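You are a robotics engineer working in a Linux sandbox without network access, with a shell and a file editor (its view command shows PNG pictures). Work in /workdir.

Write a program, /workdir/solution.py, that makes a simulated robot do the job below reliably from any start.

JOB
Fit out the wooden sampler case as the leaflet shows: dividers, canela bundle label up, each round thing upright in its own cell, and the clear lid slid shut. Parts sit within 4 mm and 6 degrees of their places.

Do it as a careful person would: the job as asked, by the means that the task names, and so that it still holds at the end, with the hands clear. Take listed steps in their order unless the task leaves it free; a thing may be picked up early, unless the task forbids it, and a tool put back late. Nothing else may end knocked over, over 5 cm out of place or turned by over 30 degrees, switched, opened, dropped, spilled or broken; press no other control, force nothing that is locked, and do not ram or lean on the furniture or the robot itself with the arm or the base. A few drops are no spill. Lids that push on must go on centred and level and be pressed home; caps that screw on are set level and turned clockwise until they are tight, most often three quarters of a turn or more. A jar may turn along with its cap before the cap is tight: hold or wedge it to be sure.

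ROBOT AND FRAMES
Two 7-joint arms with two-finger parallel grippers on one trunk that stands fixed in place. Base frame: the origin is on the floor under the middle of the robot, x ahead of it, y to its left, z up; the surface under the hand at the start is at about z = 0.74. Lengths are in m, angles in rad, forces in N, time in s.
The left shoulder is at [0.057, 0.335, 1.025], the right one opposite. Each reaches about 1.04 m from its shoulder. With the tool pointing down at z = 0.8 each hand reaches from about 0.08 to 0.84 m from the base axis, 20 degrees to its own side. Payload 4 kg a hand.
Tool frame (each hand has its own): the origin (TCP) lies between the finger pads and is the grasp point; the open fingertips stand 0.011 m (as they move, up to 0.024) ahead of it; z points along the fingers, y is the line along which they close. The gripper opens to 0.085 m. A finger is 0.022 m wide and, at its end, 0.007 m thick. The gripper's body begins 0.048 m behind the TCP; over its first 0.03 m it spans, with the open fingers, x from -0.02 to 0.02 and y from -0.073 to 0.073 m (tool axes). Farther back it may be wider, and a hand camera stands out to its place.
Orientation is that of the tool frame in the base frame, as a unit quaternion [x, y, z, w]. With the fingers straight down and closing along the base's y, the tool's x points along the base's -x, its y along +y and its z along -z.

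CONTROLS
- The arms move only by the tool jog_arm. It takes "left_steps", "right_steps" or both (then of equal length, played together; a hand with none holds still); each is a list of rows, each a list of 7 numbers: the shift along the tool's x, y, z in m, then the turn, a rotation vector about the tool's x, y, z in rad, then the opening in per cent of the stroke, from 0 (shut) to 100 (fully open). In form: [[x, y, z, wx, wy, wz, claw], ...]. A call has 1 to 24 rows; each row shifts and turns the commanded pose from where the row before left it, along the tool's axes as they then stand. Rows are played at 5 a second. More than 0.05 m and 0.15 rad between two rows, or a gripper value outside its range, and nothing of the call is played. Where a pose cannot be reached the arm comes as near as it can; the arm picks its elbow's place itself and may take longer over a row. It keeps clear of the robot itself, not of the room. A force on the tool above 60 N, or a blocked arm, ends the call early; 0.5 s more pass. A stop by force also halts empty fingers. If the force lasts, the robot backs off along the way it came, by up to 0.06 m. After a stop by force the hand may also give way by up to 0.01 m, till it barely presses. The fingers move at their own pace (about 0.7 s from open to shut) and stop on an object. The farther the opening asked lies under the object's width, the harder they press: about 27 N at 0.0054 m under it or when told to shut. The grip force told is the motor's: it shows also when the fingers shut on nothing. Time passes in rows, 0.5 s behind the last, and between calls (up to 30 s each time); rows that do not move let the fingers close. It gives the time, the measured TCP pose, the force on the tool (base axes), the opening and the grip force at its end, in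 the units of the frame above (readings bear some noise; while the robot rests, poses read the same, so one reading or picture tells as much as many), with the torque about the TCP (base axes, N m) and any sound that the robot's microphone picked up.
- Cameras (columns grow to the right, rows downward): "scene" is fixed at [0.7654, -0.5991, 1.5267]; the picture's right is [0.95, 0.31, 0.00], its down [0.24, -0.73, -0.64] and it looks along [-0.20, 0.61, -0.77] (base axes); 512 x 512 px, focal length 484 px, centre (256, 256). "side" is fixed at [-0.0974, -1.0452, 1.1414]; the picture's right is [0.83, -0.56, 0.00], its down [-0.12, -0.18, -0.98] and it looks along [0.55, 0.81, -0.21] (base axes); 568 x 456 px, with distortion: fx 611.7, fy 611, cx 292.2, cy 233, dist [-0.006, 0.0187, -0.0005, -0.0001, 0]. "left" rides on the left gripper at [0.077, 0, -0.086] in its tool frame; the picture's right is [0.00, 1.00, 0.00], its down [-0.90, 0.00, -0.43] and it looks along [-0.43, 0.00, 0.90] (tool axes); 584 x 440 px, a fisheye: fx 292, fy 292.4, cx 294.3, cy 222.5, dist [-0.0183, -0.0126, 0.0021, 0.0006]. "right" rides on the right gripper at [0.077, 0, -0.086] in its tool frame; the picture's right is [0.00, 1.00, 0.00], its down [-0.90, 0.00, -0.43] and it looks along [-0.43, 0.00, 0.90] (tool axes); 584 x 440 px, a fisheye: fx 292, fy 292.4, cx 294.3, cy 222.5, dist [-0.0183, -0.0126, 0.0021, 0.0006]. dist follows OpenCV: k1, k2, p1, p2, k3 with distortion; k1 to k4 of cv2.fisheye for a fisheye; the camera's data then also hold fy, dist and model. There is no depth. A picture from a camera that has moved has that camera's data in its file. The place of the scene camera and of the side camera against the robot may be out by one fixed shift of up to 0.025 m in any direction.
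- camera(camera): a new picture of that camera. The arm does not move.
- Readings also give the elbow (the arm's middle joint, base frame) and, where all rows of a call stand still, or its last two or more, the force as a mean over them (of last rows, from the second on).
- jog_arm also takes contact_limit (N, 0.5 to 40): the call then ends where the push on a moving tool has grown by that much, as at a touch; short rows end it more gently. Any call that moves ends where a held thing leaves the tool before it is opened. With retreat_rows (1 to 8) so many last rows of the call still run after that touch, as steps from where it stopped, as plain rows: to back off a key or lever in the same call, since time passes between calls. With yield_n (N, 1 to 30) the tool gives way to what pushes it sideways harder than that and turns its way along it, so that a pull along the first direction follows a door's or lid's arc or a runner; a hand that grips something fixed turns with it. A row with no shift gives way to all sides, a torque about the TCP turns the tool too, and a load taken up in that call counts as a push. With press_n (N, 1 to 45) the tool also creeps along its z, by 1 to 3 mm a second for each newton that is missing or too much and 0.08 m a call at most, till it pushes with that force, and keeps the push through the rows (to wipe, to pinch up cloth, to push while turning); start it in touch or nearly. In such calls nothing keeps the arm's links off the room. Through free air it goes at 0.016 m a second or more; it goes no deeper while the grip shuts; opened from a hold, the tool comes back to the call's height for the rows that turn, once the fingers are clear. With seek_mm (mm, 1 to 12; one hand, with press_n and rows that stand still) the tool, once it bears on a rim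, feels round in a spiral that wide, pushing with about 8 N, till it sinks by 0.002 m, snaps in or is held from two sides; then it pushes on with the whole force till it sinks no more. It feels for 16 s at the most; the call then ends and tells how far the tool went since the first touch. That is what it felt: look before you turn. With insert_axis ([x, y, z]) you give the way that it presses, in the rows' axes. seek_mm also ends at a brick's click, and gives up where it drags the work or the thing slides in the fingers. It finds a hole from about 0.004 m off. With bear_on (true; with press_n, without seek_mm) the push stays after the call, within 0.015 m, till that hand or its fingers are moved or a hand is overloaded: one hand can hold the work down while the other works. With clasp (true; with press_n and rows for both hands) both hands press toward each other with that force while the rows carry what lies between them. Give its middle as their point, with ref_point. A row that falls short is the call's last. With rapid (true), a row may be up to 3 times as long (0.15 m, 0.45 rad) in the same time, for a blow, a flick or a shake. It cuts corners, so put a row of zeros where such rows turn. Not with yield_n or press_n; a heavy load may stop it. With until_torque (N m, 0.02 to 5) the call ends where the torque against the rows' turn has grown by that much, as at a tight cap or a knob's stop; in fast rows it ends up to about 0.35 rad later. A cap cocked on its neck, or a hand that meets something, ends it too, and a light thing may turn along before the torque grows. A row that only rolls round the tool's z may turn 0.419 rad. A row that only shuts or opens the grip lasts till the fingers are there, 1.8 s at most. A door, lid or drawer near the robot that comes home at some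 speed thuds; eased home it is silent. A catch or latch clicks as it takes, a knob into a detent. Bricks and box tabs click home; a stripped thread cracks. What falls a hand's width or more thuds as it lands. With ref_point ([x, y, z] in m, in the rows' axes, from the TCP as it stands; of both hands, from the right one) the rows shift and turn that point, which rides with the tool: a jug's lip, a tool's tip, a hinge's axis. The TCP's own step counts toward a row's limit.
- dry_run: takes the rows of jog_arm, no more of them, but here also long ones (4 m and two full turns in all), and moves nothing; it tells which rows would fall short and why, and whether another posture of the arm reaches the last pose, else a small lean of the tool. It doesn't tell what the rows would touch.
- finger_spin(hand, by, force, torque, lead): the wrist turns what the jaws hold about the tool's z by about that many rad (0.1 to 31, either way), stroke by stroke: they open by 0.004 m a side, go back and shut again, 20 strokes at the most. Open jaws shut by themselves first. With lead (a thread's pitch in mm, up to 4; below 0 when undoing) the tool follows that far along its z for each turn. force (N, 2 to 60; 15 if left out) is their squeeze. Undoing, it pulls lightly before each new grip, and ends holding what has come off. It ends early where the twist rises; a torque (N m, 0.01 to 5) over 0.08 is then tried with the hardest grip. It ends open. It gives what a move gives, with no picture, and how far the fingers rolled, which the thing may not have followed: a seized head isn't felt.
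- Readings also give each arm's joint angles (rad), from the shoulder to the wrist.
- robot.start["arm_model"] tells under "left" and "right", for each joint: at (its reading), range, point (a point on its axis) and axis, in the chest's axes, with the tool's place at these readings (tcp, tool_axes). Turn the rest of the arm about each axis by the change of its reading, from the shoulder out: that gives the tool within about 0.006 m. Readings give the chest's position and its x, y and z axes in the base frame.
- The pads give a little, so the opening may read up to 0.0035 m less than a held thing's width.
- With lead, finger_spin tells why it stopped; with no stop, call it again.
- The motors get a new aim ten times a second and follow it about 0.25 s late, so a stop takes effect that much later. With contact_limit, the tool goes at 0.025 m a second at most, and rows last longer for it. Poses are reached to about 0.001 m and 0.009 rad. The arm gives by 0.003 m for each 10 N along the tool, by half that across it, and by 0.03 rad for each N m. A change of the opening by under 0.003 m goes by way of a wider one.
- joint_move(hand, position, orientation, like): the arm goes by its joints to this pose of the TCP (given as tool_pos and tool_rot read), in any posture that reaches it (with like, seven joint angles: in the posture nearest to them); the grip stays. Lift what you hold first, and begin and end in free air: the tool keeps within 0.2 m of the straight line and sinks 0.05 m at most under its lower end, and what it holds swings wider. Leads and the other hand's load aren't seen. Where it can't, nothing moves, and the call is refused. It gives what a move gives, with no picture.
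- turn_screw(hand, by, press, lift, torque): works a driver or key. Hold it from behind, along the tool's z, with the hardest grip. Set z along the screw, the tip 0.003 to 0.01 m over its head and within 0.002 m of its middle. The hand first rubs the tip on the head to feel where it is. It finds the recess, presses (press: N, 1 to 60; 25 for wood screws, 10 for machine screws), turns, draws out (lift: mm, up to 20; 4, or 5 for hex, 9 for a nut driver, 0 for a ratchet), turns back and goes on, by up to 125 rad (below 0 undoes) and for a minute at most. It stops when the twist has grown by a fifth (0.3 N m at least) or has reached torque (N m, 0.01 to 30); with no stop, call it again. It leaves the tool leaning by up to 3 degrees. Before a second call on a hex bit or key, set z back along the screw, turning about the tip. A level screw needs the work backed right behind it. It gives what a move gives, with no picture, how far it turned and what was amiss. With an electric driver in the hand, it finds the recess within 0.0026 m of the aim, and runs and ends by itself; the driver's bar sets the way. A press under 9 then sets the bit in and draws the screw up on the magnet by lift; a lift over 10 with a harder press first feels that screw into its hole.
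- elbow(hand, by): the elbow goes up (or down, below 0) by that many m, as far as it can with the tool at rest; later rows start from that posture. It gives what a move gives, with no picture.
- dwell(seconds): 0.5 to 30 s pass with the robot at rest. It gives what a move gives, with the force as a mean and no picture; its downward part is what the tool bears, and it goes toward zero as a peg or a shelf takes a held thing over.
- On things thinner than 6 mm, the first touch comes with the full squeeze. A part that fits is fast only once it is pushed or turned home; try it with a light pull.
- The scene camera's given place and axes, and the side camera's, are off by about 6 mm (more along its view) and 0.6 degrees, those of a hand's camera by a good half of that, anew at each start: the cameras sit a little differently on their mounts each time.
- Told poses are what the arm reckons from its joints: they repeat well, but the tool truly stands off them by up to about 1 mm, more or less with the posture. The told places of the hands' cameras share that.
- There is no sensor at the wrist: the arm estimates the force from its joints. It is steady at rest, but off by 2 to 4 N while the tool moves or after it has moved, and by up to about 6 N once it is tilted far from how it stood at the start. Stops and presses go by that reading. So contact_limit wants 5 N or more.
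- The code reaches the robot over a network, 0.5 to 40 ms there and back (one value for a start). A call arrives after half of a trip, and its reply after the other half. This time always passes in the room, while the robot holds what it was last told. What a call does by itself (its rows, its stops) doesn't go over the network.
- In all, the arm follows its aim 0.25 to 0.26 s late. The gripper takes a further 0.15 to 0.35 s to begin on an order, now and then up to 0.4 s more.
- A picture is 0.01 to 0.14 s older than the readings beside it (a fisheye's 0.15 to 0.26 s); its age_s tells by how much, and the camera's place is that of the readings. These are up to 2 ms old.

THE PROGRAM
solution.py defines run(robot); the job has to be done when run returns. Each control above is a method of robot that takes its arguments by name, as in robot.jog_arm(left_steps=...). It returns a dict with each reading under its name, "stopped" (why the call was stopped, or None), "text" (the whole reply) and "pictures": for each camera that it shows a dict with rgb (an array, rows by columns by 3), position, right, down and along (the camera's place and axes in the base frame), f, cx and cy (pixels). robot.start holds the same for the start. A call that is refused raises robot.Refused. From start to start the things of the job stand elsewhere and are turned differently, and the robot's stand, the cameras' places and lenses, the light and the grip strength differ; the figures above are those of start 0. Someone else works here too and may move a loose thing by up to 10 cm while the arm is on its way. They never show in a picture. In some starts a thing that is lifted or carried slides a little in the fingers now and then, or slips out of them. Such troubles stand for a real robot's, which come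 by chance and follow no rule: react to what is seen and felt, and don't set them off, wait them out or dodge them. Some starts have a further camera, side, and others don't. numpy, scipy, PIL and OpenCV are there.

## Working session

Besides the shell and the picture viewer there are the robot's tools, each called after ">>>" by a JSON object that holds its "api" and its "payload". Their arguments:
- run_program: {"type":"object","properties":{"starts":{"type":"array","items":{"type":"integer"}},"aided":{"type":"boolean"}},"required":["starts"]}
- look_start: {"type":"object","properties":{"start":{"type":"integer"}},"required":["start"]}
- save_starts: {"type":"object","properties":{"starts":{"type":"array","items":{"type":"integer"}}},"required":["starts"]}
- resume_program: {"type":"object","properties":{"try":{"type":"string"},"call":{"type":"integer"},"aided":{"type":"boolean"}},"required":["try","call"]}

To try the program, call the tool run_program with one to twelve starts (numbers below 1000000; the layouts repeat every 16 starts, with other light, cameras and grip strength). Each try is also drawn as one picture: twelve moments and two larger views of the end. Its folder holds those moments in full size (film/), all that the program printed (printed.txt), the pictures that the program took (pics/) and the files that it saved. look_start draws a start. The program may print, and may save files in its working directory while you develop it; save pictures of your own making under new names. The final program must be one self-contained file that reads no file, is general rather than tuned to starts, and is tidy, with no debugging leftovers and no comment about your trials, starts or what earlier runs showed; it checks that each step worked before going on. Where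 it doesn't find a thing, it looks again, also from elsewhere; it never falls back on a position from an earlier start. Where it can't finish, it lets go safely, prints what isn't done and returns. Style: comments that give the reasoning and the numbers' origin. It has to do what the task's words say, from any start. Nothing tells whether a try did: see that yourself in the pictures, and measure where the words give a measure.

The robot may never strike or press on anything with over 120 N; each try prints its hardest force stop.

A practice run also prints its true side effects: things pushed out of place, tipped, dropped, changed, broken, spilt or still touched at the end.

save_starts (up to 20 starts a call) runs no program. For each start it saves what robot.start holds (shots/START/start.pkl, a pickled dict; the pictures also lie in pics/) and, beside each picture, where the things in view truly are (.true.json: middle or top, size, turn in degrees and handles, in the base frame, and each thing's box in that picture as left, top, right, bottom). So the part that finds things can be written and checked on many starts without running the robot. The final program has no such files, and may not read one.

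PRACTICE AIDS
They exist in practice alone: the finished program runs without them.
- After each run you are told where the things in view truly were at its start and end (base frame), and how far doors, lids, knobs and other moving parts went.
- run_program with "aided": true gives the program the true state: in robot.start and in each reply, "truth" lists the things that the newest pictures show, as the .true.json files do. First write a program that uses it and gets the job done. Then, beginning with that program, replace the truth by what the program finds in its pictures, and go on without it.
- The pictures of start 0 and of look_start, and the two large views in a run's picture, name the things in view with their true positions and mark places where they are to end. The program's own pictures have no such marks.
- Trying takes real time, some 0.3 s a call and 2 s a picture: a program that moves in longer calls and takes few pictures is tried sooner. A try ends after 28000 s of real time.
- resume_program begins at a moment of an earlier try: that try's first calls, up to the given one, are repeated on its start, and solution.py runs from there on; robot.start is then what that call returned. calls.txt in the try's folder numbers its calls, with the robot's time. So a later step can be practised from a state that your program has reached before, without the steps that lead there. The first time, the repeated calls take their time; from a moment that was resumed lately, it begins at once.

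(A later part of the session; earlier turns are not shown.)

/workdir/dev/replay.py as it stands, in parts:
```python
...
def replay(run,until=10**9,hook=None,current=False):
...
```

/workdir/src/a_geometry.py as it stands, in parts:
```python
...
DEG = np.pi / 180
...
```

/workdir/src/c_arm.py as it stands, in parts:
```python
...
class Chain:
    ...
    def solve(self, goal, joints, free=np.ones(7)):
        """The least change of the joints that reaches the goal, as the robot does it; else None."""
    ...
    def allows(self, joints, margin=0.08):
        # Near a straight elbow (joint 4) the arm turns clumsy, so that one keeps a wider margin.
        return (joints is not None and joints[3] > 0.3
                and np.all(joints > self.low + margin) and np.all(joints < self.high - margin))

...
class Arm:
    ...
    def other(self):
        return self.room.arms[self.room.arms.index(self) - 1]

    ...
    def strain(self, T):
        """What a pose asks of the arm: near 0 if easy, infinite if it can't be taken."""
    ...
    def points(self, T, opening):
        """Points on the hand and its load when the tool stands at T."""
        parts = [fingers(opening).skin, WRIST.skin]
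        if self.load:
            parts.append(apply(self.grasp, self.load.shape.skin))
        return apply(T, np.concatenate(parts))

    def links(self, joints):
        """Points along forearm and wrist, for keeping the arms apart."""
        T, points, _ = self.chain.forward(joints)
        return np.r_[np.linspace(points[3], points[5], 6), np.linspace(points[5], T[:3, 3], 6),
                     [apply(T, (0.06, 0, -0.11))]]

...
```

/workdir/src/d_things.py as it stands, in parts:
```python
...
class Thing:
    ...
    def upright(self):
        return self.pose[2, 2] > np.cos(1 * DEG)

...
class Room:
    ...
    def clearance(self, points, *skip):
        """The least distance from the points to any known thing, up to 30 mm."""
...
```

```bash
cd /workdir; cat src/e_plan.py
```

```text
# ---------------------------------------------------------------- choosing hand and grip

TILTS = np.array([0, 10, -10, 20, -20]) * DEG
SPARE = 16 * MM             # how much wider than a part the fingers come down over it


class Way:
    """One way to carry a part: the arm, the tool in the part's frame, the part's turn at the pick,
    the hand's lean there, and where the part is let go in the case's frame."""

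    def __init__(self, cost, arm, grip, turn, lean, spot):
        self.cost, self.arm, self.grip, self.turn, self.lean, self.spot = cost, arm, grip, turn, lean, spot

    def pick(self, part):
        return leaning(part.pose @ self.turn @ self.grip, self.lean, part.hold.width)


def leaning(T, lean, opening):
    """The tool, leant sideways about its fingertips."""
    tips = pose((0, 0, fingertip(opening)))
    return T @ tips @ pose(turn=(lean, 0, 0)) @ inv(tips)


def off_table(T, opening):
    return min(apply(T, WRIST.skin)[:, 2].min() - 10 * MM, apply(T, fingers(opening).skin)[:, 2].min()) > TABLE


def burden(arm, T, opening, *skip):
    """What it costs to come down to a pose: the arm's strain and the lack of room for the hand."""
    strain = arm.strain(lifted(T, 0.06))
    if (strain == np.inf or np.linalg.norm((T - arm.other.berth)[:2, 3]) < 0.27 or not off_table(T, opening)
            or arm.room.clearance(apply(T, WRIST.skin), *skip) < 10 * MM):
        return np.inf
    gap = arm.room.clearance(apply(T, fingers(opening).skin), *skip)
    return strain + 3 * MM / gap if gap > 0.3 * MM else np.inf


def best_pick(arm, part, grip):
    """(cost, turn, lean) of the easiest way to take a part with this grip."""
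    # A light part rights itself between the pads, so a hand at its limit may lean a little.
    for leans in ([0], [-3 * DEG, 3 * DEG], [-6 * DEG, 6 * DEG]):
        options = [(burden(arm, leaning(part.pose @ turn @ grip, lean, part.hold.width), part.hold.width + SPARE, part)
                    + 20 * abs(lean), turn, lean) for turn in part.turns()[::1 if part.period else 2] for lean in leans]
        best = min(options, key=lambda option: option[0])
        if best[0] < np.inf:
            break
    return best


def best_spot(arm, part, grip):
    """(cost, pose in the case's frame) of the easiest way to set a part in with this grip."""
    case, opening = arm.room.case.pose, part.hold.width + 2 * MM
    options = []
    # In a corner cell the outer finger needs the pot a little toward the middle of the case.
    inward = -unit(np.sign(part.place[:3, 3] - (0, 8.5 * MM, 0)) * (1, 1, 0))
    for shift, turn in itertools.product([0] if part.period else [0, 1 * MM, 2 * MM], part.turns()):
        spot = pose(shift * inward) @ part.hold.release @ part.place @ turn
        cost = burden(arm, case @ spot @ grip, opening, part) + shift / MM
        if part is arm.room.lid:
            spot = pose((0, -LID_TRAVEL, 0)) @ spot
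            cost = max(cost, burden(arm, case @ spot @ grip, opening, part))
            if arm.room.clearance(apply(case @ spot, part.shape.skin), arm.room.case, *arm.room.parts) < 5 * MM:
                cost = np.inf
        options.append((cost, spot))
    return min(options, key=lambda option: option[0])


def choose(room, part, placing=True):
    """The easiest way to take a part and, if `placing`, to bring it to its place; or None."""
    best = None
    for tilt, arm in itertools.product(TILTS, room.arms):
        if best and best.cost < 6 * abs(tilt):
            break
        for grip in part.grips(tilt):
            pick, turn, lean = best_pick(arm, part, grip)
            if pick < np.inf:
                place, spot = best_spot(arm, part, grip) if placing else (0, None)
                cost = pick + place + 6 * abs(tilt)
                if cost < (best.cost if best else np.inf):
                    best = Way(cost, arm, grip, turn, lean, spot)
    return best


def best_touch(room, part, point, shift):
    """(arm, tool pose) for the shut fingertips to bear on a point of a part, and to go on by a shift."""
    options = []
    for arm, azimuth, tilt in itertools.product(room.arms, yaw_of(room.case.pose) + np.radians(range(0, 360, 15)), TILTS):
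        T = hand_pose(point + 11 * MM * abs(np.sin(tilt)) * UP, azimuth, tilt) @ pose((0, 0, -fingertip(0)))
        cost = max(burden(arm, pose(s) @ T, 0, part) for s in (0 * shift, shift))
        options.append((cost + 6 * abs(tilt) + np.linalg.norm(arm.lack(T) * (1, 1, 1, 0.1, 0.1, 0.1)), arm, T))
    cost, arm, T = min(options, key=lambda option: option[0])
    if cost == np.inf:
        raise Setback(f'no hand can get at the {part.name}', lost=part)
    return arm, T


def best_push(room):
    """(arm, tool in the case's frame) at which the open fingers' edges have pushed the bundle home."""
    options = []
    for arm, side, tilt in itertools.product(room.arms, (1, -1), TILTS):
        # A finger's edge is 11 mm from its middle; where the tips trail, it bears 23 mm above them.
        lead = 11 * MM + max(0, -23 * MM * np.tan(side * tilt))
        tips = (0, room.bundle.place[1, 3] - room.bundle.hold.width / 2 - lead, 12 * MM + 11 * MM * abs(np.sin(tilt)))
        T = hand_pose(tips, side * np.pi / 2, tilt) @ pose((0, 0, -fingertip(STROKE)))
        cost = max(burden(arm, room.case.pose @ pose((0, y * MM, 0)) @ T, STROKE, room.bundle) for y in (0, -22))
        options.append((cost + 6 * abs(tilt) + np.linalg.norm(arm.lack(room.case.pose @ T)[:3]), arm, T))
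    cost, arm, T = min(options, key=lambda option: option[0])
    if cost == np.inf:
        raise Setback('no hand can push the bundle', lost=room.bundle)
    return arm, T


# ---------------------------------------------------------------- moving the case

COMFORT = 7.5               # a way that costs more than this is worth moving the case for
FOOTPRINT = Shape([box(-102, 102, -84, 84, 0, 56)], step=12)


def between(start, end, count=8):
    """Poses of the case on the way from start to end: first it is shifted, then turned on the spot."""
    turn = wrap(yaw_of(end) - yaw_of(start))
    shifted = [flat(*(start[:2, 3] + u * (end - start)[:2, 3]), yaw_of(start)) for u in np.linspace(0, 1, count)[1:]]
    return shifted + [flat(*end[:2, 3], yaw_of(start) + u * turn) for u in np.linspace(0, 1, 2 * count)[1:]]


def swept(path, points):
    """The least distance between the points and the case as it goes along a path."""
    return FOOTPRINT.distance(np.concatenate([apply(inv(T), points) for T in path])).min()


def in_the_way(room, path):
    """The things that the case would come closer to than 12 mm, unless they are that close already."""
    things = [t for t in room.things if t.pose is not None and t not in (room.case, room.walls, *room.inside(room.case))]
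    skins = [apply(t.pose, t.shape.skin[t.shape.skin[:, 2] < RIM]) for t in things]
    return [t for t, skin in zip(things, skins)
            if swept(path, skin) < min(12 * MM, swept([room.case.pose], skin) - 3 * MM) or swept(path[-1:], skin) < 8 * MM]


def on_mat(room, points, margin):
    return np.all(points[:, :2] > room.area[[0, 2]] + margin) and np.all(points[:, :2] < room.area[[1, 3]] - margin)


def better_site(room, part, cost):
    """A pose to which the case can be dragged and where the part goes in with more ease, or None."""
    start, poses = room.case.pose, [t.pose for t in room.things]
    picks = [(6 * abs(tilt) + best_pick(arm, part, grip)[0], arm, grip)
             for tilt in TILTS for arm in room.arms for grip in part.grips(tilt)]
    picks = [pick for pick in sorted(picks, key=lambda pick: pick[0])[:5] if pick[0] < cost]
    # Both arms work best about 0.55 m ahead, between the shoulders.
    spots = [start[:2, 3] + (x, y) for x in np.arange(-10, 6) * 0.02 for y in np.arange(-5, 6) * 0.025]
    spots.sort(key=lambda p: 0.4 * np.linalg.norm(p - start[:2, 3]) + max(0.05, np.linalg.norm(p - (0.55, 0.02))))
    best, limit = None, cost - 1.5
    for turn in sorted(np.arange(-150, 181, 30) * DEG, key=abs) if picks else ():
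        # Round things in the way can be set aside; try the best site for each number of them.
        sites = {}
        for site in (flat(*spot, yaw_of(start) + turn) for spot in spots):
            if on_mat(room, apply(site, FOOTPRINT.skin), 5 * MM):
                blocking = in_the_way(room, between(start, site))
                if set(blocking) <= set(room.pots):
                    sites.setdefault(len(blocking), (site, blocking))
                    if not blocking:
                        break
        for site, blocking in sites.values():
            for pot in blocking:
                pot.pose = None
            room.put(room.case, site)
            cost = min(pick + best_spot(arm, part, grip)[0] for pick, arm, grip in picks) + len(blocking) + abs(turn)
            for thing, T in zip(room.things, poses):
                thing.pose = T
            if cost < limit:
                best, limit = site, cost
        if best is not None and limit < picks[0][0] + 6:
            break
    return best


def best_drag(room, end):
    """(arm, tool in the case's frame) for dragging the case to a pose by its rim, or None."""
    case, options = room.case, []
    # Midway along a side wall or the back wall; 12 mm down, the tips stay above all that is inside.
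    holds = [(97.5, 0, 90), (97.5, 0, -90), (-97.5, 0, 90), (-97.5, 0, -90), (0, 79.5, 0), (0, 79.5, 180)]
    for arm, (x, y, azimuth), tilt in itertools.product(room.arms, holds, TILTS[:3]):
        grip = hand_pose((x * MM, y * MM, 44 * MM + 11 * MM * abs(np.sin(tilt))), azimuth * DEG, tilt)
        grip = grip @ pose((0, 0, -fingertip(9 * MM)))
        cost = max(burden(arm, T @ grip, 9 * MM + SPARE, case, *room.inside(case))
                   for T in [case.pose, *between(case.pose, end, 4)])
        options.append((cost + 6 * abs(tilt), arm, grip))
    cost, arm, grip = min(options, key=lambda option: option[0])
    return (arm, grip) if cost < np.inf else None


# ---------------------------------------------------------------- fallen parts
# A part that can't be taken by its usual hold is pinched wherever there is room and stood up on the
# mat. A pot is turned by a quarter at a time by tilting the hand; a long part changes hands for that.

STANDOFF = 0.2              # from here a hand goes straight to a part that the other one holds


def frame(closing, approach, tips, width):
    """The tool pose with these directions whose fingertips meet a thing of this width at a point."""
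    T = np.eye(4)
    T[:3] = np.c_[np.cross(closing, approach), closing, approach, tips - fingertip(width) * approach]
    return T


def resting(part, up):
    """The part's pose on a level surface at the origin, with a direction of its own pointing up."""
    axis = np.cross(up, UP)
    T = pose(turn=(unit(axis) if axis.any() else np.array([1, 0, 0])) * np.arccos(np.clip(up[2], -1, 1)))
    T[:3, 3] = -np.r_[apply(T, part.shape.middle)[:2], apply(T, part.shape.skin)[:, 2].min()]
    return T


def best_rest(part, grip, width):
    """(quarter turns from upright, resting pose) nearest to upright that a hand with this grip can give."""
    side = -grip[:3, 2] * (not part.period, 1, 0)
    for quarters, up in enumerate((UP, unit(side), -UP)):
        rest = resting(part, up)
        tool = lifted(rest @ grip, TABLE)
        if up.any() and tool[2, 2] < -np.cos(62 * DEG) and off_table(lifted(tool, 1 * MM), width):
            return quarters, rest
    return None


def free_spot(arm, path=()):
    """The nearest pose on the mat for what the arm holds, clear of all else and of the case's path."""
    room, part, grip = arm.room, arm.load, inv(arm.grasp)
    quarters, rest = best_rest(part, grip, arm.width) or (0, resting(part, UP))
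    now = yaw_of(part.pose @ inv(rest))
    spots = sorted(itertools.product(np.arange(*room.area[:2], 0.025), np.arange(*room.area[2:], 0.025), np.arange(-5, 7) * 30 * DEG),
                   key=lambda spot: np.linalg.norm(spot[:2] - part.centre[:2]) + 0.1 * abs(spot[2]))
    for spot in (flat(x, y, now + turn) @ rest for x, y, turn in spots):
        skin, tools = apply(spot, part.shape.skin), [spot @ grip]
        if quarters and part.period:
            # Whether it can change hands next depends on the camera's side, so both must be open.
            tools.append(tools[0] @ pose(turn=np.pi * UP))
        elif quarters == 1:
            # It will be stood up next, by a hand that leans over its top end.
            tools.append(hand_pose(apply(spot, part.shape.middle), np.arctan2(spot[1, 2], spot[0, 2]), -45 * DEG) @ pose((0, 0, -0.02)))
        if (on_mat(room, skin, 30 * MM) and all(arm.strain(lifted(T, 0.06)) < 1 for T in tools)
                and room.clearance(skin, part) > 28 * MM and swept([room.case.pose, *path], skin) > 40 * MM
                and all(burden(arm, lifted(T, 2 * MM), arm.width + SPARE, part) < 1.5 and arm.posture(T) is not None for T in tools)):
            return spot
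    raise Setback(f'no free place for the {part.name}')


def pinches(part):
    """(drawback, tool in the part's frame, width) for each way to pinch a part as it lies."""
    body, up = part.body, part.pose[2, :3]
    size = np.ptp(body.skin, axis=0)
    sides = [(np.array([-np.sin(a), np.cos(a), 0]), part.hold.width) for a in np.radians(range(0, 360, 180 if part.period else 15))]
    ends = [] if part.period > np.pi else [(UP, size[2]), (-UP, size[2])]
    shifts = [x for x in np.array([25, -25, 0, 50, -50, 75, -75]) * MM if abs(x) < size[0] / 2 - 8 * MM]
    for (closing, width), shift in itertools.product(sides + ends, shifts):
        if abs(closing @ up) > 0.8:
            continue
        down, middle = unit(closing * (closing @ up) - up), body.middle + (shift, 0, 0)
        top = body.depth(middle, -down)
        # Across a round side, the pads hold down to 7 mm above its widest line.
        least = top - 7 * MM if not part.period and not closing[2] and abs(down[2]) < 0.7 else 0
        for depth, tilt in itertools.product(np.array([23, 18, 13, 9, 6, 3.5]) * MM, np.radians([0, 15, -15, 30, -30, 45, -45, 57, -57])):
            grip = frame(closing, pose(turn=closing * tilt)[:3, :3] @ down, middle + (depth - top) * down, width)
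            rest = least < depth < 2 * top and best_rest(part, grip, width)
            if rest:
                yield 6 * rest[0] + 15 * MM / (depth - least) + 2 * abs(tilt) + 2 * abs(closing @ up) + 20 * abs(abs(shift) - 25 * MM), grip, width


def can_pass(arm, grip):
    """With both cameras away from the robot, the part's top must not face away from the other hand."""
    return grip[2, 1] * np.sign(arm.shoulder[1]) > -0.5


def best_pinch(room, part, failed):
    """(arm, tool in the part's frame, width, lean, spare) of the best pinch for which there is room, or None."""
    best, limit = None, np.inf
    for drawback, grip, width in sorted(pinches(part), key=lambda pinch: pinch[0]):
        if drawback > limit:
            break
        for lean, spare in itertools.product(np.radians([0, 12, -12]), np.array([16, 8, 4]) * MM):
            T, extra = leaning(part.pose @ grip, lean, width), drawback + 10 * abs(lean) + 12 * MM / spare
            if extra > limit or not off_table(T, width + spare) or any(
                    np.all(np.abs(twist_of(inv(T) @ other)) < np.repeat([8 * MM, 20 * DEG], 3)) for other in failed):
                continue
            way_in = np.concatenate([apply(T @ pose((0, 0, -back)), fingers(width + spare).skin) for back in (0, 0.02, 0.04)])
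            if room.clearance(way_in) > 0.3 * MM:
                for arm in room.arms:
                    cost = extra + burden(arm, T, width + spare, part) + 6 * bool(part.period and not can_pass(arm, grip))
                    if cost < limit and arm.posture(T) is not None:
                        best, limit = (arm, grip, width, lean, spare), cost
    return best


def best_meeting(giver):
    """(the part's pose, the taker's tool in its frame, width) for handing a long part over, or None."""
    room, part, taker, grip = giver.room, giver.load, giver.other, inv(giver.grasp)
    size = np.ptp(part.body.skin, axis=0)
    # The taker comes at right angles, and 50 mm farther along, since the hands are 40 mm thick.
    across, approach = np.round(unit(grip[:3, 2] * (0, 1, 1))), -np.round(grip[:3, 1]) * np.sign(giver.shoulder[1])
    held = apply(grip, (0, 0, fingertip(giver.width)))[0]
    extent, width = np.abs(approach) @ size, np.abs(across) @ size
    tips = part.body.middle + (held - np.copysign(50 * MM, held), 0, 0) + approach * (min(part.hold.depth, extent) - extent / 2)
    take = frame(across * np.sign(np.cross(across, approach) @ grip[:3, 0]), approach, tips, width)
    options = []
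    for lean, x, y, yaw in itertools.product(np.radians([45, 30, 60]), (0.12, 0.2), (-0.1, 0, 0.1), np.radians([0, -30, 30])):
        rest = resting(part, -np.cos(lean) * across - np.sin(lean) * approach)
        T = flat(room.area[0] + x, y, yaw - yaw_of(rest @ grip), TABLE + 0.085) @ rest
        options.append((giver.strain(T @ grip) + taker.strain(T @ take) + abs(lean - np.pi / 4) + abs(yaw), T))
    for cost, T in sorted(options, key=lambda option: option[0]):
        tools = [(arm, T @ tool @ pose((0, 0, -back))) for back in (0, STANDOFF) for arm, tool in ((giver, grip), (taker, take))]
        if cost < np.inf and all(room.clearance(apply(tool, WRIST.skin), part) > 20 * MM for _, tool in tools):
            postures = [arm.posture(tool) for arm, tool in tools]
            if all(joints is not None for joints in postures):
                forearms = [arm.links(joints)[:6] for (arm, _), joints in zip(tools, postures)]
                if np.linalg.norm(np.r_[forearms[0], forearms[2]][:, None] - np.r_[forearms[1], forearms[3]], axis=2).min() > 0.25:
                    return T, take, width
    return None


def best_shift(room, part):
    """The level shift, with nothing in its way, that gives the hand most room around a part."""
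    skin = apply(part.pose, part.body.skin)
    # What matters is the distance to things that stand higher than the part's upper third.
    crown, now = skin * (1, 1, 0) + (skin[:, 2].max() - 2 * MM) * UP, min(room.clearance(skin + 2 * MM * UP, part), 0)
    shifts = [length * MM * np.array([np.cos(a), np.sin(a), 0]) for length in (5, 10, 16, 25) for a in np.radians(range(0, 360, 30))]
    shifts = [s for s in shifts if all(room.clearance(skin + 2 * MM * UP + u * s, part) > now - 1 * MM for u in (0.5, 1))]
    return max(shifts, key=lambda s: room.clearance(crown + s, part), default=np.zeros(3))
```

```bash
cd /workdir; cat src/b_camera.py; cat dev/replay.py dev/notes.py; ls dev runs 2>/dev/null | head -70
```

```text
# ---------------------------------------------------------------- pictures

# The hand camera in the tool frame, from the task: its axes are right, down and along.
CAMERA = np.eye(4)
CAMERA[:3] = np.c_[(0, 1, 0), (-0.9021, 0, -0.4315), (-0.4315, 0, 0.9021), (0.077, 0, -0.086)]
MAT_HUE = np.array([-0.19, -0.19])      # log(R/G) and log(B/G) of the green mat in white light
# A colour is (tint, spread, gloss). The tint is log(R/G), log(B/G) and log(G) less those of the mat,
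# as measured on the things themselves; gloss is how far toward white a highlight may pale it.
GREY = np.float32([0.21, 0.12, 0.3])
MAT = ((0, 0, -0.2), (0.1, 0.09, 0.9), 0)
WOOD = ((0.73, -0.36, -1.1), (0.14, 0.16, 0.7), 0.45)
BLACK = ((0.1, 0.1, -1.9), (0.6, 0.6, 0.7), 0)


class View:
    """One fisheye picture of a hand camera, with the way from the base frame into it."""

    def __init__(self, picture, tool, mount, gripper):
        self.tool, self.hand = tool, (gripper, tool)
        self.mount = mount          # shared with the arm, so a calibration reaches older views too
        self.matches = {}
        self.focal = np.array([picture['f'], picture['fy']])
        self.centre = np.array([picture['cx'], picture['cy']])
        self.dist = picture['dist']
        self.rgb = np.asarray(picture['rgb'], np.float32)
        # Colours are taken against the mat in the same picture, which cancels cast and exposure.
        log = np.log(cv2.GaussianBlur(self.rgb, (0, 0), 0.7) + 4)
        tint = np.dstack([log[..., 0] - log[..., 1], log[..., 2] - log[..., 1], log[..., 1]])
        some = tint[::3, ::3].reshape(-1, 3)
        some = some[some[:, 2] > np.log(45)]
        mat = np.r_[MAT_HUE, np.log(150)]
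        for reach in (0.16, 0.12, 0.08):
            near = some[np.linalg.norm(some[:, :2] - mat[:2], axis=1) < reach]
            if len(near) > 50:
                mat = np.median(near, 0)
        self.tint = (tint - mat).astype(np.float32)
        self.gain = 150 / np.exp(mat[2])

    @property
    def pose(self):
        return self.tool @ CAMERA @ nudge(self.mount)

    @property
    def eye(self):
        return self.pose[:3, 3]

    @property
    def pixels(self):
        return np.indices(self.rgb.shape[:2])[::-1].transpose(1, 2, 0)

    def bend(self, angle):
        k, square = self.dist, angle * angle
        return 1 + square * (k[0] + square * (k[1] + square * (k[2] + square * k[3])))

    def project(self, points):
        local = apply(inv(self.pose), points)
        side = np.maximum(np.hypot(local[..., 0], local[..., 1]), 1e-9)
        angle = np.minimum(np.arctan2(side, local[..., 2]), 1.5)
        return local[..., :2] * (angle * self.bend(angle) / side)[..., None] * self.focal + self.centre

    def on_plane(self, pixels, z):
        q = (pixels - self.centre) / self.focal
        angle = bent = np.maximum(np.linalg.norm(q, axis=-1, keepdims=True), 1e-9)
        for _ in range(6):
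            angle = bent / self.bend(angle)
        rays = np.concatenate([q * np.sin(angle) / bent, np.cos(angle)], -1) @ self.pose[:3, :3].T
        return self.eye + rays * (z - self.eye[2]) / np.minimum(rays[..., 2:], -1e-3)

    def holds(self, pixels, border=4):
        """Whether pixels lie in the picture and inside the lens's image circle."""
        size = np.array(self.rgb.shape[1::-1])
        return (np.all((pixels > border) & (pixels < size - 1 - border), -1)
                & (np.linalg.norm(pixels - self.centre, axis=-1) < size[0] / 2 - border))

    def likeness(self, colour):
        """Per pixel, 0 to 1, how well it matches a colour."""
        if colour not in self.matches:
            tint, spread, gloss = np.float32(colour[0]), np.float32(colour[1]), colour[2]
            off, paler = (self.tint - tint) / spread, (GREY - tint) / spread
            off -= np.clip(off @ paler / (paler @ paler + 1e-6), 0, gloss)[..., None] * paler
            self.matches[colour] = np.exp(-0.5 * np.sum(off * off, -1))
        return self.matches[colour]

    def owned(self, colour):
        """Per pixel, 0 to 1, whether it may belong to a thing of this colour, lit or in shade."""
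        return np.minimum(2 * self.likeness((colour[0], (*colour[1][:2], 0.7), colour[2])), 1)

    def grain(self):
        """Per pixel: how much of an edge it is (0 to 1), and that times cos and sin of twice its direction."""
        smooth = cv2.GaussianBlur(np.log(self.rgb + 12), (0, 0), 0.8)
        gx, gy = (cv2.Sobel(smooth, -1, *order) / 8 for order in ((1, 0), (0, 1)))
        xx, yy, xy = (np.sum(a * b, 2) for a, b in ((gx, gx), (gy, gy), (gx, gy)))
        slope = np.sqrt(xx + yy + 1e-9)
        return np.dstack([xx + yy, yy - xx, -2 * xy]) / (slope * (slope + 0.08))[..., None]

    def free(self, solids):
        """Mask of the pixels that show neither the hand nor any of the solids."""
        mask = self.holds(self.pixels).astype(np.uint8)
        for shape, T in [self.hand, *solids]:
            for part in shape.parts:
                points = apply(T, part)
                ahead = unit(points - self.eye) @ self.pose[:3, 2] > 0.1
                if ahead.sum() > 2:
                    cv2.fillConvexPoly(mask, cv2.convexHull(np.int32(self.project(points[ahead]))), 0)
        return cv2.erode(mask, np.ones((5, 5))).astype(np.float32)


def sample(image, pixels):
    """The image at an array of pixels; OpenCV wants them as a sheet of moderate size."""
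    count = pixels[..., 0].size
    sheet = np.resize(pixels.astype(np.float32), (count // 256 + 1, 256, 2))
    values = cv2.remap(image, sheet, None, cv2.INTER_LINEAR, borderMode=cv2.BORDER_REPLICATE)
    return values.reshape(-1, *image.shape[2:])[:count].reshape(pixels.shape[:-1] + image.shape[2:])


def hidden(eye, points, solids, grow):
    """Whether any of the (shape, pose) solids covers each point."""
    out = np.zeros(len(points), bool)
    for shape, T in solids:
        back = inv(T)
        out |= shape.blocks(apply(back, eye), apply(back, points), grow)
    return out


class Outline:
    """The edges that a shape at a pose shows in a view, and what the picture holds across each."""

    PITCH = 0.5     # px between the samples of a profile

    def __init__(self, view, shape, T, covers=(), reach=4, colour=None):
        self.view = view
        eye = apply(inv(T), view.eye)
        points, first, second = shape.edges
        sight = unit(eye - points)
        facing = np.c_[np.sum(sight * first, 1), np.sum(sight * second, 1)]
        along = unit(np.cross(first, second))
        across = unit(np.cross(along, sight))
        across *= np.sign(np.sum(across * (first + second), 1))[:, None]
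        rim = facing.min(1) < 0.02       # a face seen this flatly is no wider than a line
        # A rounded edge shows its outline where the line of sight grazes it, a crease at its middle.
        core = points - shape.bevel * (first + second) / (1 + np.sum(first * second, 1))[:, None]
        shown = core + shape.bevel * np.where(rim[:, None], across, unit(first + second))
        pixels = view.project(apply(T, shown))
        keep = (facing.max(1) > 0.02) & view.holds(pixels) & (rim | (np.sum(first * second, 1) < 0.7))
        keep[keep] = ~shape.blocks(eye, points[keep] + 0.2 * MM * (first + second)[keep])
        keep[keep] = ~hidden(view.eye, apply(T, (points + 3 * MM * sight)[keep]), covers, 1 * MM)
        self.points, self.pixels, across = shown[keep], pixels[keep], across[keep]
        self.count = len(self.points)
        self.normals = np.zeros((0, 2))
        self.offsets = np.arange(-reach, reach + 0.1, self.PITCH)
        self.strength = self.response = np.zeros((0, len(self.offsets)))
        self.outer = np.zeros(0, bool)
        if not self.count:
            return
        tangents = unit(view.project(apply(T, self.points + along[keep] * MM)) - self.pixels)
        self.normals = tangents[:, ::-1] * (1, -1)
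        outward = view.project(apply(T, self.points + across * MM)) - self.pixels
        self.normals *= np.sign(np.sum(self.normals * outward, 1))[:, None]
        beyond = self.points + across * 1.5 * MM
        self.outer = rim[keep] & ~shape.blocks(eye, eye + 3 * (beyond - eye))

        steps = np.arange(-reach - 2, reach + 2.1, self.PITCH)
        line = self.pixels[:, None] + steps[:, None] * self.normals[:, None]

        def profile(image):
            return np.mean([sample(image, line + k * tangents[:, None]) for k in (-2, -1, 0, 1, 2)], 0)

        colours = profile(view.rgb) * view.gain
        self.strength = np.linalg.norm(colours[:, 6:-2] - colours[:, 2:-6], axis=2)
        self.response = self.strength / (self.strength + 25)
        if colour:
            like = profile(view.likeness(colour))
            fall = np.clip(like[:, :-8] - like[:, 8:], 0, 1)
            self.response[self.outer] *= 0.3 + 2 * fall[self.outer]

    def shift(self, T):
        """How far (px) each edge point moves across its edge when the shape stands at T."""
        return np.sum((self.view.project(apply(T, self.points)) - self.pixels) * self.normals, 1)

    def rates(self, T, twists):
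        return np.array([self.shift(T @ nudge(t * 1e-2)) for t in twists]).T / 1e-2

    def found(self, within):
        """Offset (px) and weight of the picture's edge next to each expected one."""
        s = self.strength
        peak = (s[:, 1:-1] >= s[:, :-2]) & (s[:, 1:-1] > s[:, 2:])
        merit = peak * self.response[:, 1:-1] * np.exp(-0.5 * (self.offsets[1:-1] / within) ** 2)
        rows, k = np.arange(self.count), merit.argmax(1) + 1
        before, at, after = s[rows, k - 1], s[rows, k], s[rows, k + 1]
        fine = 0.5 * (before - after) / np.minimum(before - 2 * at + after, -1e-6)
        offset = self.offsets[k] + self.PITCH * np.clip(fine, -0.5, 0.5)
        weight = np.clip((at - 6) / 25, 0, 1) * (merit.max(1) > 0.02)
        return offset, weight
"""Feeds a logged try's replies to the code that ran it (or to the present source)."""
from logs import *
class End(BaseException): pass
class Replay:
    class Refused(Exception): pass
    def __init__(s,L,until=10**9): s.L=L; s.start=L[0][2]; s.log=L[:1]; s.until=until; s.t=0
    def __getattr__(s,name):
        def call(**kw):
            i=len(s.log)
            if i>=len(s.L) or i>s.until: raise End('end of log')
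            if s.L[i][0]!=name: raise End(f'diverged at {i}: {name} vs {s.L[i][0]}')
            s.log.append(s.L[i]); return s.L[i][2]
        return call
def replay(run,until=10**9,hook=None,current=False):
    import os
    d=glob.glob(f'/workdir/runs/{run}*')[0]; os.chdir('/tmp')
    if current: g=lib('/workdir/dev/notes.py'); g['_run']=g['run']
    else: g={'__name__':'sol'}; exec(compile(open(d+'/solution.py').read(),d+'/solution.py','exec'),g)
    g['REC']=r=Replay(log(d),until)
    if hook: hook(g)
    try: g['_run'](r)
    except End as e: print(e)
    except g["Setback"] as e: print("Setback",e)
    return g
NAMES={'case':'wooden sampler case','canela bundle':'canela bar bundle','copal tin':'copal resin tin','mirra tin':'mirra resin tin','rosa tin':'rosa resin tin','champa tub':'champa cone tub','pino tub':'pino cone tub','clay burner':'clay cone burner','lid':'clear sliding lid','left short divider':'short divider','right short divider':'short divider'}
NOTES=[]
_init=Job.__init__
def _keep(s,robot):
    global JOB
    JOB=s; _init(s,robot)
Job.__init__=_keep
def jot(line):
    NOTES.append(line); open('notes.txt','a').write(line+'\n')
def truth_now():
    tr=[x for x in REC.log if x[2].get('truth')]
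    return tr[-1][2]['truth'] if tr else []
def note(what,thing,T,value):
    d=twist_of(inv(thing.pose)@T)*[1e3,1e3,1e3,1/DEG,1/DEG,1/DEG]
    line='%3d %-8s %-12s %.3f d[%s]'%(len(REC.log)-1,what,thing.name[:12],value,' '.join('%5.1f'%x for x in d))
    ts=[t for t in truth_now() if t['name']==NAMES.get(thing.name,thing.name)]
    if ts and what not in('bed','pushed'):
        c=apply(T,thing.shape.middle); t=min(ts,key=lambda t:np.linalg.norm(t['centre']-c))
        e=(c-t['centre'])@T[:3,:3]*1e3; line+=' err[%5.1f %5.1f %5.1f] yaw %4.0f tilt %s/%.0f'%(*e,wrap(yaw_of(T)/DEG-t['yaw'],90),t['tilt'],np.arccos(np.clip(T[2,2],-1,1))/DEG)
    jot(line)
    if what=='located': print(' ',line[:26],line[line.find('err'):] if ts else 'tilt %.0f'%(np.arccos(np.clip(T[2,2],-1,1))/DEG))
_sb=Setback.__init__
def _sbi(s,m,lost=None): jot('%3d SETBACK %s'%(len(REC.log)-1,m)); _sb(s,m,lost)
Setback.__init__=_sbi
_advance=Job.advance
def advance(s,part):
    _advance(s,part)
    if not part.fitted: return
    tr=truth_now()
    cs=[t for t in tr if t['name']==NAMES['case']]; ts=[t for t in tr if t['name']==NAMES.get(part.name,part.name)]
    if cs and ts:
        C=s.room.case.pose.copy(); C[:2,3]=cs[0]['centre'][:2]; want=apply(part.place,part.shape.middle)
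        e,t=min(((apply(inv(C),t['centre'])-want,t) for t in ts),key=lambda x:np.linalg.norm(x[0]))
        line='    == %-12s off %s tilt %s t %.0f'%(part.name[:12],np.round(e*1e3,1),t['tilt'],REC.t)
        jot(line)
        if np.abs(e).max()>.003 or t['tilt']>3: print(line)
Job.advance=advance
dev:
a.py
b.py
base0.py
base1.py
base2.py
build.py
calls.py
db.py
drops.pkl
drops.py
ed.py
fake.py
fit1.py
geo.py
kin.py
logs.py
m_drop.py
m_lid.py
m_steps.py
m_survey.py
mont.py
mounts.pkl
notes.py
picks.py
plan.py
rec.py
replay.py
rooms.pkl
rooms.py
runs
show.py
slips.py
t_bundle.py
t_cal.py
t_cal2.py
t_cal3.py
t_case.py
t_colour.py
t_colour2.py
t_find.py
t_holder.py
t_holder2.py
t_leaflet.py
t_trace.py

runs:
002_start3
003_start3
004_start13
005_start14
006_start17
006_start22
006_start24
007_start32
007_start33
007_start34
007_start35
007_start36
007_start37
007_start38
007_start39
008_start40
008_start41
008_start42
008_start43
008_start44
008_start45
008_start46
008_start47
```

```bash
cd /workdir/dev; cat /tmp/r79.py; grep -v '^ *$' ../runs/023_start94/printed.txt | head -30; tail -30 ../runs/023_start94/notes.txt; cat calls.py
```

```text
import sys; sys.path.insert(0,'/workdir/dev')
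from replay import *
def hook(g):
    Arm=g['Arm']; orig=Arm.passable
    def passable(s,poses,opening):
        ok=orig(s,poses,opening)
        if len(g['REC'].log)>=45 and len(g['REC'].log)<=47:
            j=s.joints; why='?'; others=s.other.links(s.other.joints)
            for i,T in enumerate(poses):
                j=s.chain.solve(T,j)
                if not s.chain.allows(j,margin=0.02): why='joints %s'%(None if j is None else np.round(j,2)); break
                l=s.links(j)
                if np.linalg.norm(l[:,None]-others,axis=2).min()<.16: why='other'; break
                c=s.room.clearance(s.points(T,opening),s.load)
                if c<.006: why='clear %.1f'%(c*1e3); break
            print(len(g['REC'].log),ok,len(poses),i,why,np.round(s.aim[:3,3],3),round(g['azimuth_of'](s.aim)/DEG),'->',np.round(poses[-1][:3,3],3),round(g['azimuth_of'](poses[-1])/DEG),s.strain(poses[-1]),s.chain.upright(poses[-1]))
        return ok
    Arm.passable=passable
g=replay('021_start79',until=48,hook=hook)
a=g['JOB'].right; print(a.chain.low,a.chain.high,a.joints); print(g['JOB'].room.case.pose)
case [[0.74, 1.0], [0.87, 0.97]]
misfit 0.058
Setback: the canela bundle has slipped out. 39
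   45 located  canela bundl  err[  1.8   2.5   0.5] yaw    0 tilt 0/90
  pinch right w34 lean 0 spare 16 [-0.  1.  0.] [25.  8. 17.]
Setback: the canela bundle is not in the fingers. 50
   58 located  canela bundl  err[  0.8  -0.3   0.0] yaw   -0 tilt 0/0
Setback: no free way for the left arm. 226
Setback: no free way for the left arm. 227
Setback: no free way for the left arm. 228
Setback: no free way for the left arm. 229
Setback: no free way for the left arm. 230
Setback: no free way for the left arm. 231
Setback: no free way for the left arm. 232
Setback: no free way for the left arm. 233
Setback: no free way for the left arm. 234
Setback: no free way for the left arm. 235
Setback: no free way for the left arm. 236
Setback: no free way for the left arm. 237
Setback: no free way for the left arm. 238
Setback: no free way for the left arm. 239
Setback: no free way for the left arm. 240
Setback: no free way for the left arm. 241
Not in place: champa tub, clay burner, pino tub, lid.
calls 244 t 468.6
202 watch    case         0.989 d[  0.3   0.1   0.0   0.0   0.0   0.6] err[ -0.1   1.0   0.0] yaw   -0 tilt 0/0
202 load0.67 mirra tin    0.728 d[  1.2   0.0   1.1   0.0   0.0  -0.0] err[  1.0  -0.7   0.5] yaw   11 tilt 0/0
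207 watch    case         0.989 d[  0.0   0.2   0.0   0.0   0.0   0.1] err[ -0.0   1.2   0.0] yaw   -0 tilt 0/0
207 watch    mirra tin    1.000 d[ -0.1   0.2   0.0   0.0   0.0   0.0] err[  0.4  -0.3   0.5] yaw    9 tilt 0/0
    == mirra tin    off [ 0.1  0.5 -0.5] tilt 0 t 380
209 watch    rosa tin     1.000 d[  0.1   0.9   0.0   0.0   0.0   0.0] err[  0.0   0.1   0.5] yaw  -40 tilt 0/0
213 bias     rosa tin     0.911 d[ -2.2   0.0  -1.8   0.0   0.0   0.0] err[ -2.2  -0.8  -2.3] yaw  -41 tilt 0/0
216 watch    case         0.992 d[ -0.2  -0.4   0.0   0.0   0.0  -0.0] err[ -0.3   0.8   0.0] yaw   -0 tilt 0/0
216 load0.84 rosa tin     0.860 d[ -0.6  -0.0  -0.4   0.0  -0.0   0.0] err[  0.6  -0.5  -0.0] yaw  -40 tilt 1/0
220 watch    case         0.958 d[  0.1   0.3   0.0   0.0   0.0  -0.2] err[ -0.2   1.1   0.0] yaw   -1 tilt 0/0
220 load0.84 rosa tin     0.842 d[  0.5  -0.0   0.7  -0.0   0.0   0.0] err[  0.6  -0.8   1.0] yaw  -41 tilt 0/0
224 watch    case         0.972 d[  0.0  -0.1   0.0   0.0   0.0   0.0] err[ -0.2   1.0   0.0] yaw   -1 tilt 0/0
224 watch    rosa tin     1.000 d[ -0.6  -0.0   0.0   0.0   0.0   0.0] err[ -0.1  -0.9   0.5] yaw  -45 tilt 0/0
    == rosa tin     off [-0.2  0.  -0.5] tilt 0 t 407
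225 SETBACK no free way for the left arm
226 SETBACK no free way for the left arm
227 SETBACK no free way for the left arm
228 SETBACK no free way for the left arm
229 SETBACK no free way for the left arm
230 SETBACK no free way for the left arm
231 SETBACK no free way for the left arm
232 SETBACK no free way for the left arm
233 SETBACK no free way for the left arm
234 SETBACK no free way for the left arm
235 SETBACK no free way for the left arm
236 SETBACK no free way for the left arm
237 SETBACK no free way for the left arm
238 SETBACK no free way for the left arm
239 SETBACK no free way for the left arm
240 SETBACK no free way for the left arm
"""calls.py RUN from to : readings of the moving arm"""
from logs import *
L=log(sys.argv[1]); a,b=map(int,sys.argv[2:4]); h='left'; name=sys.argv[4] if len(sys.argv)>4 else None
for i in range(a,min(b+1,len(L))):
    n,kw,r=L[i]
    if n=='jog_arm': h='left' if 'left_steps' in kw else 'right'
    if n=='camera':
        print(i,'camera',kw['camera'],[(t['centre'],t['yaw'],t['tilt']) for t in r.get('truth') or [] if name and name in t['name']]); continue
    T=pose(r[h+'_tool_pos'],Rot.from_quat(r[h+'_tool_rot']).as_rotvec()); rows=np.array(kw.get(h+'_steps',[[0]*7]))
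    print(i,n[:3],h[0],len(rows),'t%.1f'%r['t'],np.round((T[:3,3]-(0,0,TABLE))*1e3,1),'az%.2f'%(azimuth_of(T)/DEG),np.round(T[:2,2]/DEG,2),'F',np.round(r[h+'_ft_force'],1),'w%.1f'%(r[h+'_opening']*1e3),'cmd',np.round(rows[:,:3].sum(0)*1e3,1),r['stopped'] or '', r['text'][r['text'].find('sound'):][:60] if 'sound' in r['text'] else '')
```

```bash
cd /workdir/dev; cat > /tmp/r94.py <<'EOF'
import sys; sys.path.insert(0,'/workdir/dev')
from replay import *
def hook(g):
    Arm=g['Arm']; orig=Arm.passable
    def passable(s,poses,opening):
        ok=orig(s,poses,opening)
        if len(g['REC'].log)in(226,):
            j=s.joints; why='?'; others=s.other.links(s.other.joints)
            lim=max(s.room.area[3]-.085,s.links(j)[0,1]+.005)
            for i,T in enumerate(poses):
                j=s.chain.solve(T,j)
                if not s.chain.allows(j,margin=0.02): why='joints %s'%(None if j is None else np.round(j,2)); break
                l=s.links(j)
                if np.linalg.norm(l[:,None]-others,axis=2).min()<.16: why='other'; break
                if l[0,1]>lim: why='elbow %.3f %.3f'%(l[0,1],lim); break
                c=s.room.clearance(s.points(T,opening),s.load)
                if c<.006: why='clear %.1f'%(c*1e3); break
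            print(len(g['REC'].log),ok,len(poses),i,why,np.round(s.aim[:3,3],3),round(g['azimuth_of'](s.aim)/DEG),'->',np.round(poses[-1][:3,3],3),round(g['azimuth_of'](poses[-1])/DEG),round(s.strain(poses[-1]),2),np.round(s.chain.upright(poses[-1]),2))
        return ok
    Arm.passable=passable
g=replay('023_start94',until=226,hook=hook)
a=g['JOB'].left; print(a.chain.low,a.chain.high,a.joints); print(g['JOB'].room.area)
EOF
python3 /tmp/r94.py 2>&1 | tail -22
```

```text
case [[0.74, 1.0], [0.87, 0.97]]
misfit 0.058
Setback: the canela bundle has slipped out. 39
   45 located  canela bundl  err[  1.8   2.5   0.5] yaw    0 tilt 0/90
  pinch right w34 lean 0 spare 16 [-0.  1.  0.] [25.  8. 17.]
Setback: the canela bundle is not in the fingers. 50
   58 located  canela bundl  err[  0.8  -0.3   0.0] yaw   -0 tilt 0/0
Setback: no free way for the left arm. 226
226 False 16 13 joints [ 0.96  0.36  0.82  2.51  0.25  0.27 -1.48] [0.501 0.054 0.854] -30 -> [0.333 0.348 0.827] 60 inf [ 0.32  0.35  0.    2.51  1.04  0.4  -2.35]
226 False 40 19 elbow 0.428 0.425 [0.501 0.054 0.854] -30 -> [0.333 0.348 0.827] 60 inf [ 0.32  0.35  0.    2.51  1.04  0.4  -2.35]
226 False 26 17 joints [ 0.26  0.22  0.28  2.53  0.08  0.21 -0.46] [0.501 0.054 0.854] -30 -> [0.333 0.348 0.827] 60 inf [ 0.32  0.35  0.    2.51  1.04  0.4  -2.35]
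226 False 50 20 elbow 0.431 0.425 [0.501 0.054 0.854] -30 -> [0.333 0.348 0.827] 60 inf [ 0.32  0.35  0.    2.51  1.04  0.4  -2.35]
226 False 26 23 joints [ 0.93  0.35  0.78  2.51  0.32  0.27 -1.55] [0.501 0.054 0.854] -30 -> [0.333 0.348 0.827] 60 inf [ 0.32  0.35  0.    2.51  1.04  0.4  -2.35]
226 False 50 28 joints [ 0.21  1.07 -0.99  1.18  0.84  1.57  3.05] [0.501 0.054 0.854] -30 -> [0.333 0.348 0.827] 60 inf [ 0.32  0.35  0.    2.51  1.04  0.4  -2.35]
226 False 29 26 joints [ 0.95  0.36  0.8   2.51  0.29  0.27 -1.52] [0.501 0.054 0.854] -30 -> [0.333 0.348 0.827] 60 inf [ 0.32  0.35  0.    2.51  1.04  0.4  -2.35]
226 False 53 33 joints [-0.06  0.97 -1.04  1.51  0.85  1.45  3.06] [0.501 0.054 0.854] -30 -> [0.333 0.348 0.827] 60 inf [ 0.32  0.35  0.    2.51  1.04  0.4  -2.35]
Setback: no free way for the left arm. 227
end of log
[-3.054 -2.199 -3.054  0.035 -3.054 -2.042 -3.054] [3.054 2.199 3.054 2.531 3.054 2.042 3.054] [ 0.475  0.698 -0.14   1.511  0.113  0.944 -0.133]
[ 0.276  0.897 -0.486  0.51 ]
```

```bash
cd /workdir/dev; cat picks.py /tmp/l2.py; cat t_find.py | head -40; cat db.py
```

```text
"""Caches the close views in which a part was watched, with the truth."""
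from db import *
NAME={'lid':'clear sliding lid','canela':'canela bar bundle'}
def collect():
    out=[]
    for run in RUNS:
        if int(run[:3])<20 or not os.path.exists('/workdir/runs/%s/notes.txt'%run): continue
        want=[(int(l.split()[0]),l.split()[1],l.split()[2]) for l in open('/workdir/runs/%s/notes.txt'%run) if len(l.split())>3 and l.split()[2] in NAME and l.split()[1] in('watch','bias','still')]
        if not want: continue
        try: V={v.n:v for v in cviews(run)}
        except Exception as e: print(run,e); continue
        seen=set()
        for n,what,name in want:
            if n not in V or (run[4:],name,what,n>100) in seen and '87' in run: continue
            seen.add((run[4:],name,what,n>100)); v=V[n]
            t=[t for t in v.truth if t['name']==NAME[name]]; c=[t for t in v.truth if 'sampler case' in t['name']]
            if t and t[0]['tilt']<2: out.append((run,n,what,name,dict(rgb=v.rgb.astype(np.uint8),f=v.focal[0],fy=v.focal[1],cx=v.centre[0],cy=v.centre[1],dist=v.dist),v.tool,v.mount,v.opening,t[0],c[0] if c else None))
    return out
F2='/tmp/picks.pkl'
if not os.path.exists(F2): pickle.dump(collect(),open(F2,'wb'))
PICKS=pickle.load(open(F2,'rb'))
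def each(name,whats=('watch',)):
    for run,n,what,nm,pic,tool,mount,op,t,c in PICKS:
        if nm==name and what in whats: yield run,n,View(pic,tool,mount,fingers(op+MM)),t,c
if __name__=='__main__': print(len(PICKS))
import sys; sys.path.insert(0,'/workdir/dev')
from picks import *
R=Room(); b=R.bundle
AX=np.array([(1., 0, 0), (0, 0, 1), (0, -1, 0)])
def wr(e,ridge=87.5,bevel=3,trusted=lambda p:True): return Shape([([(-ridge, 17), (-e, 0), (e, 0), (ridge, 17), (e, 34), (-e, 34)], -14.5, 14.5)],bevel=bevel,axes=AX,limbs=True,trusted=trusted)
wide=((0.29, 0.09, -0.1), (0.1, 0.09, 0.6), 0)
top=lambda p:(np.abs(p[:,0])<83)|(p[:,2]>33)
def bx(e,bevel): return Shape([box(-e,e,-14.5,14.5,0,34)],bevel=bevel,trusted=lambda p:(np.abs(p[:,0])<e-.5)|(p[:,2]>33))
VAR=[(b.look,b.colour,True),(bx(84.5,3),b.colour,False),(bx(84.5,3),None,False),(bx(84,3),b.colour,False),(bx(85,3),b.colour,False),(bx(84,2),b.colour,False)]
E=[]; AG=[]
for run,n,v,t,c in each('canela',('watch','still')):
    T0=tpose(t,b)
    if abs(T0[2,3]-TABLE-.003)>.005: continue
    if apply(inv(T0),v.eye)[0]<0: T0=T0@pose(turn=np.pi*UP)
    eye=apply(inv(T0),v.eye)*1e3
    if np.linalg.norm(eye)>250: continue
    cov=[(CASE,flat(*c['centre'][:2],c['yaw']*DEG))] if c else []
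    line='%s %3d z%2.0f eye %4.0f %4.0f %4.0f'%(run[9:],n,(T0[2,3]-TABLE)*1e3,*eye); row=[]
    for look,col,oo in VAR:
        es=[fit([v],look,T0@pose((dx*MM,1*MM,0)),b.slack(.008,.07),col,cov,oo) for dx in (-3,3)]
        e=[(inv(T0)@T)[0,3]*1e3 for T,a in es]; row.append(e); AG.append(min(a for T,a in es))
        line+=' | %4.1f %4.1f'%tuple(e)
    E.append(row)
    if np.abs(row[1:]).max()>2.2: print(line)
E=np.array(E); print(len(E),'mean',E.mean((0,2)),'rms',np.sqrt((E**2).mean((0,2))),'max',np.abs(E).max((0,2)))
AG=np.array(AG).reshape(len(E),-1); print(np.percentile(AG,[3,10,50],axis=0))
from replay import *
def hook(g):
    s0=g['Room'].search; f0=g['fit']
    def search(s,thing,views,*a,**k):
        r=s0(s,thing,views,*a,**k); print(thing.name,'%.2f'%r[0],r[1][:2,3],round(yaw_of(r[1])/DEG),s.area); g['VIEWS']=views; return r
    g['Room'].search=search
    def fit(*a,**k):
        r=f0(*a,**k); print('    fit %.2f'%r[1],r[0][:2,3]); return r
    g['fit']=fit
g=replay(sys.argv[1],until=24,hook=hook)
room=g['JOB'].room; ims=[]
for v in g['VIEWS']:
    im=bgr(v); m=v.free(room.solids(room.bundle,room.walls)); im[m<.5]//=2; ims.append(im)
tile(ims,3,scale=.75)
"""Views of logged tries with the mounts that those tries found, and rooms filled from the truth."""
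from replay import *
import os,io,contextlib
F='/workdir/dev/mounts.pkl'
MOUNTS=pickle.load(open(F,'rb')) if os.path.exists(F) else {}
def mounts(run):
    if run not in MOUNTS:
        keep=[]
        def hook(g):
            init=g['Job'].__init__
            def f(s,r): init(s,r); keep.append(s)
            g['Job'].__init__=f
            def stop(*a,**k): raise End('')
            g['Job'].fetch=stop; g['Job'].move_case=stop
        with contextlib.redirect_stdout(io.StringIO()): replay(run,hook=hook)
        MOUNTS[run]={a.side:a.mount.copy() for a in keep[0].room.arms},keep[0].room.area
        pickle.dump(MOUNTS,open(F,'wb'))
    return MOUNTS[run]
def cviews(run):
    m,area=mounts(run); V=views(log(run),False)
    for v in V: v.mount=m[v.side]; v.area=area
    return V
def tpose(t,thing):
    T=flat(0,0,(t['yaw']+90*('bundle' in t['name']))*DEG,0); T[:3,3]=t['centre']-T[:3,:3]@thing.shape.middle; return T
RUNS=[os.path.basename(d) for d in sorted(glob.glob('/workdir/runs/0*')) if int(os.path.basename(d)[:3])>=15 and os.path.exists(d+'/log.pkl')]
if __name__=='__main__':
    for r in RUNS: print(r,np.round(mounts(r)[0]['left']*1e3,1))
```

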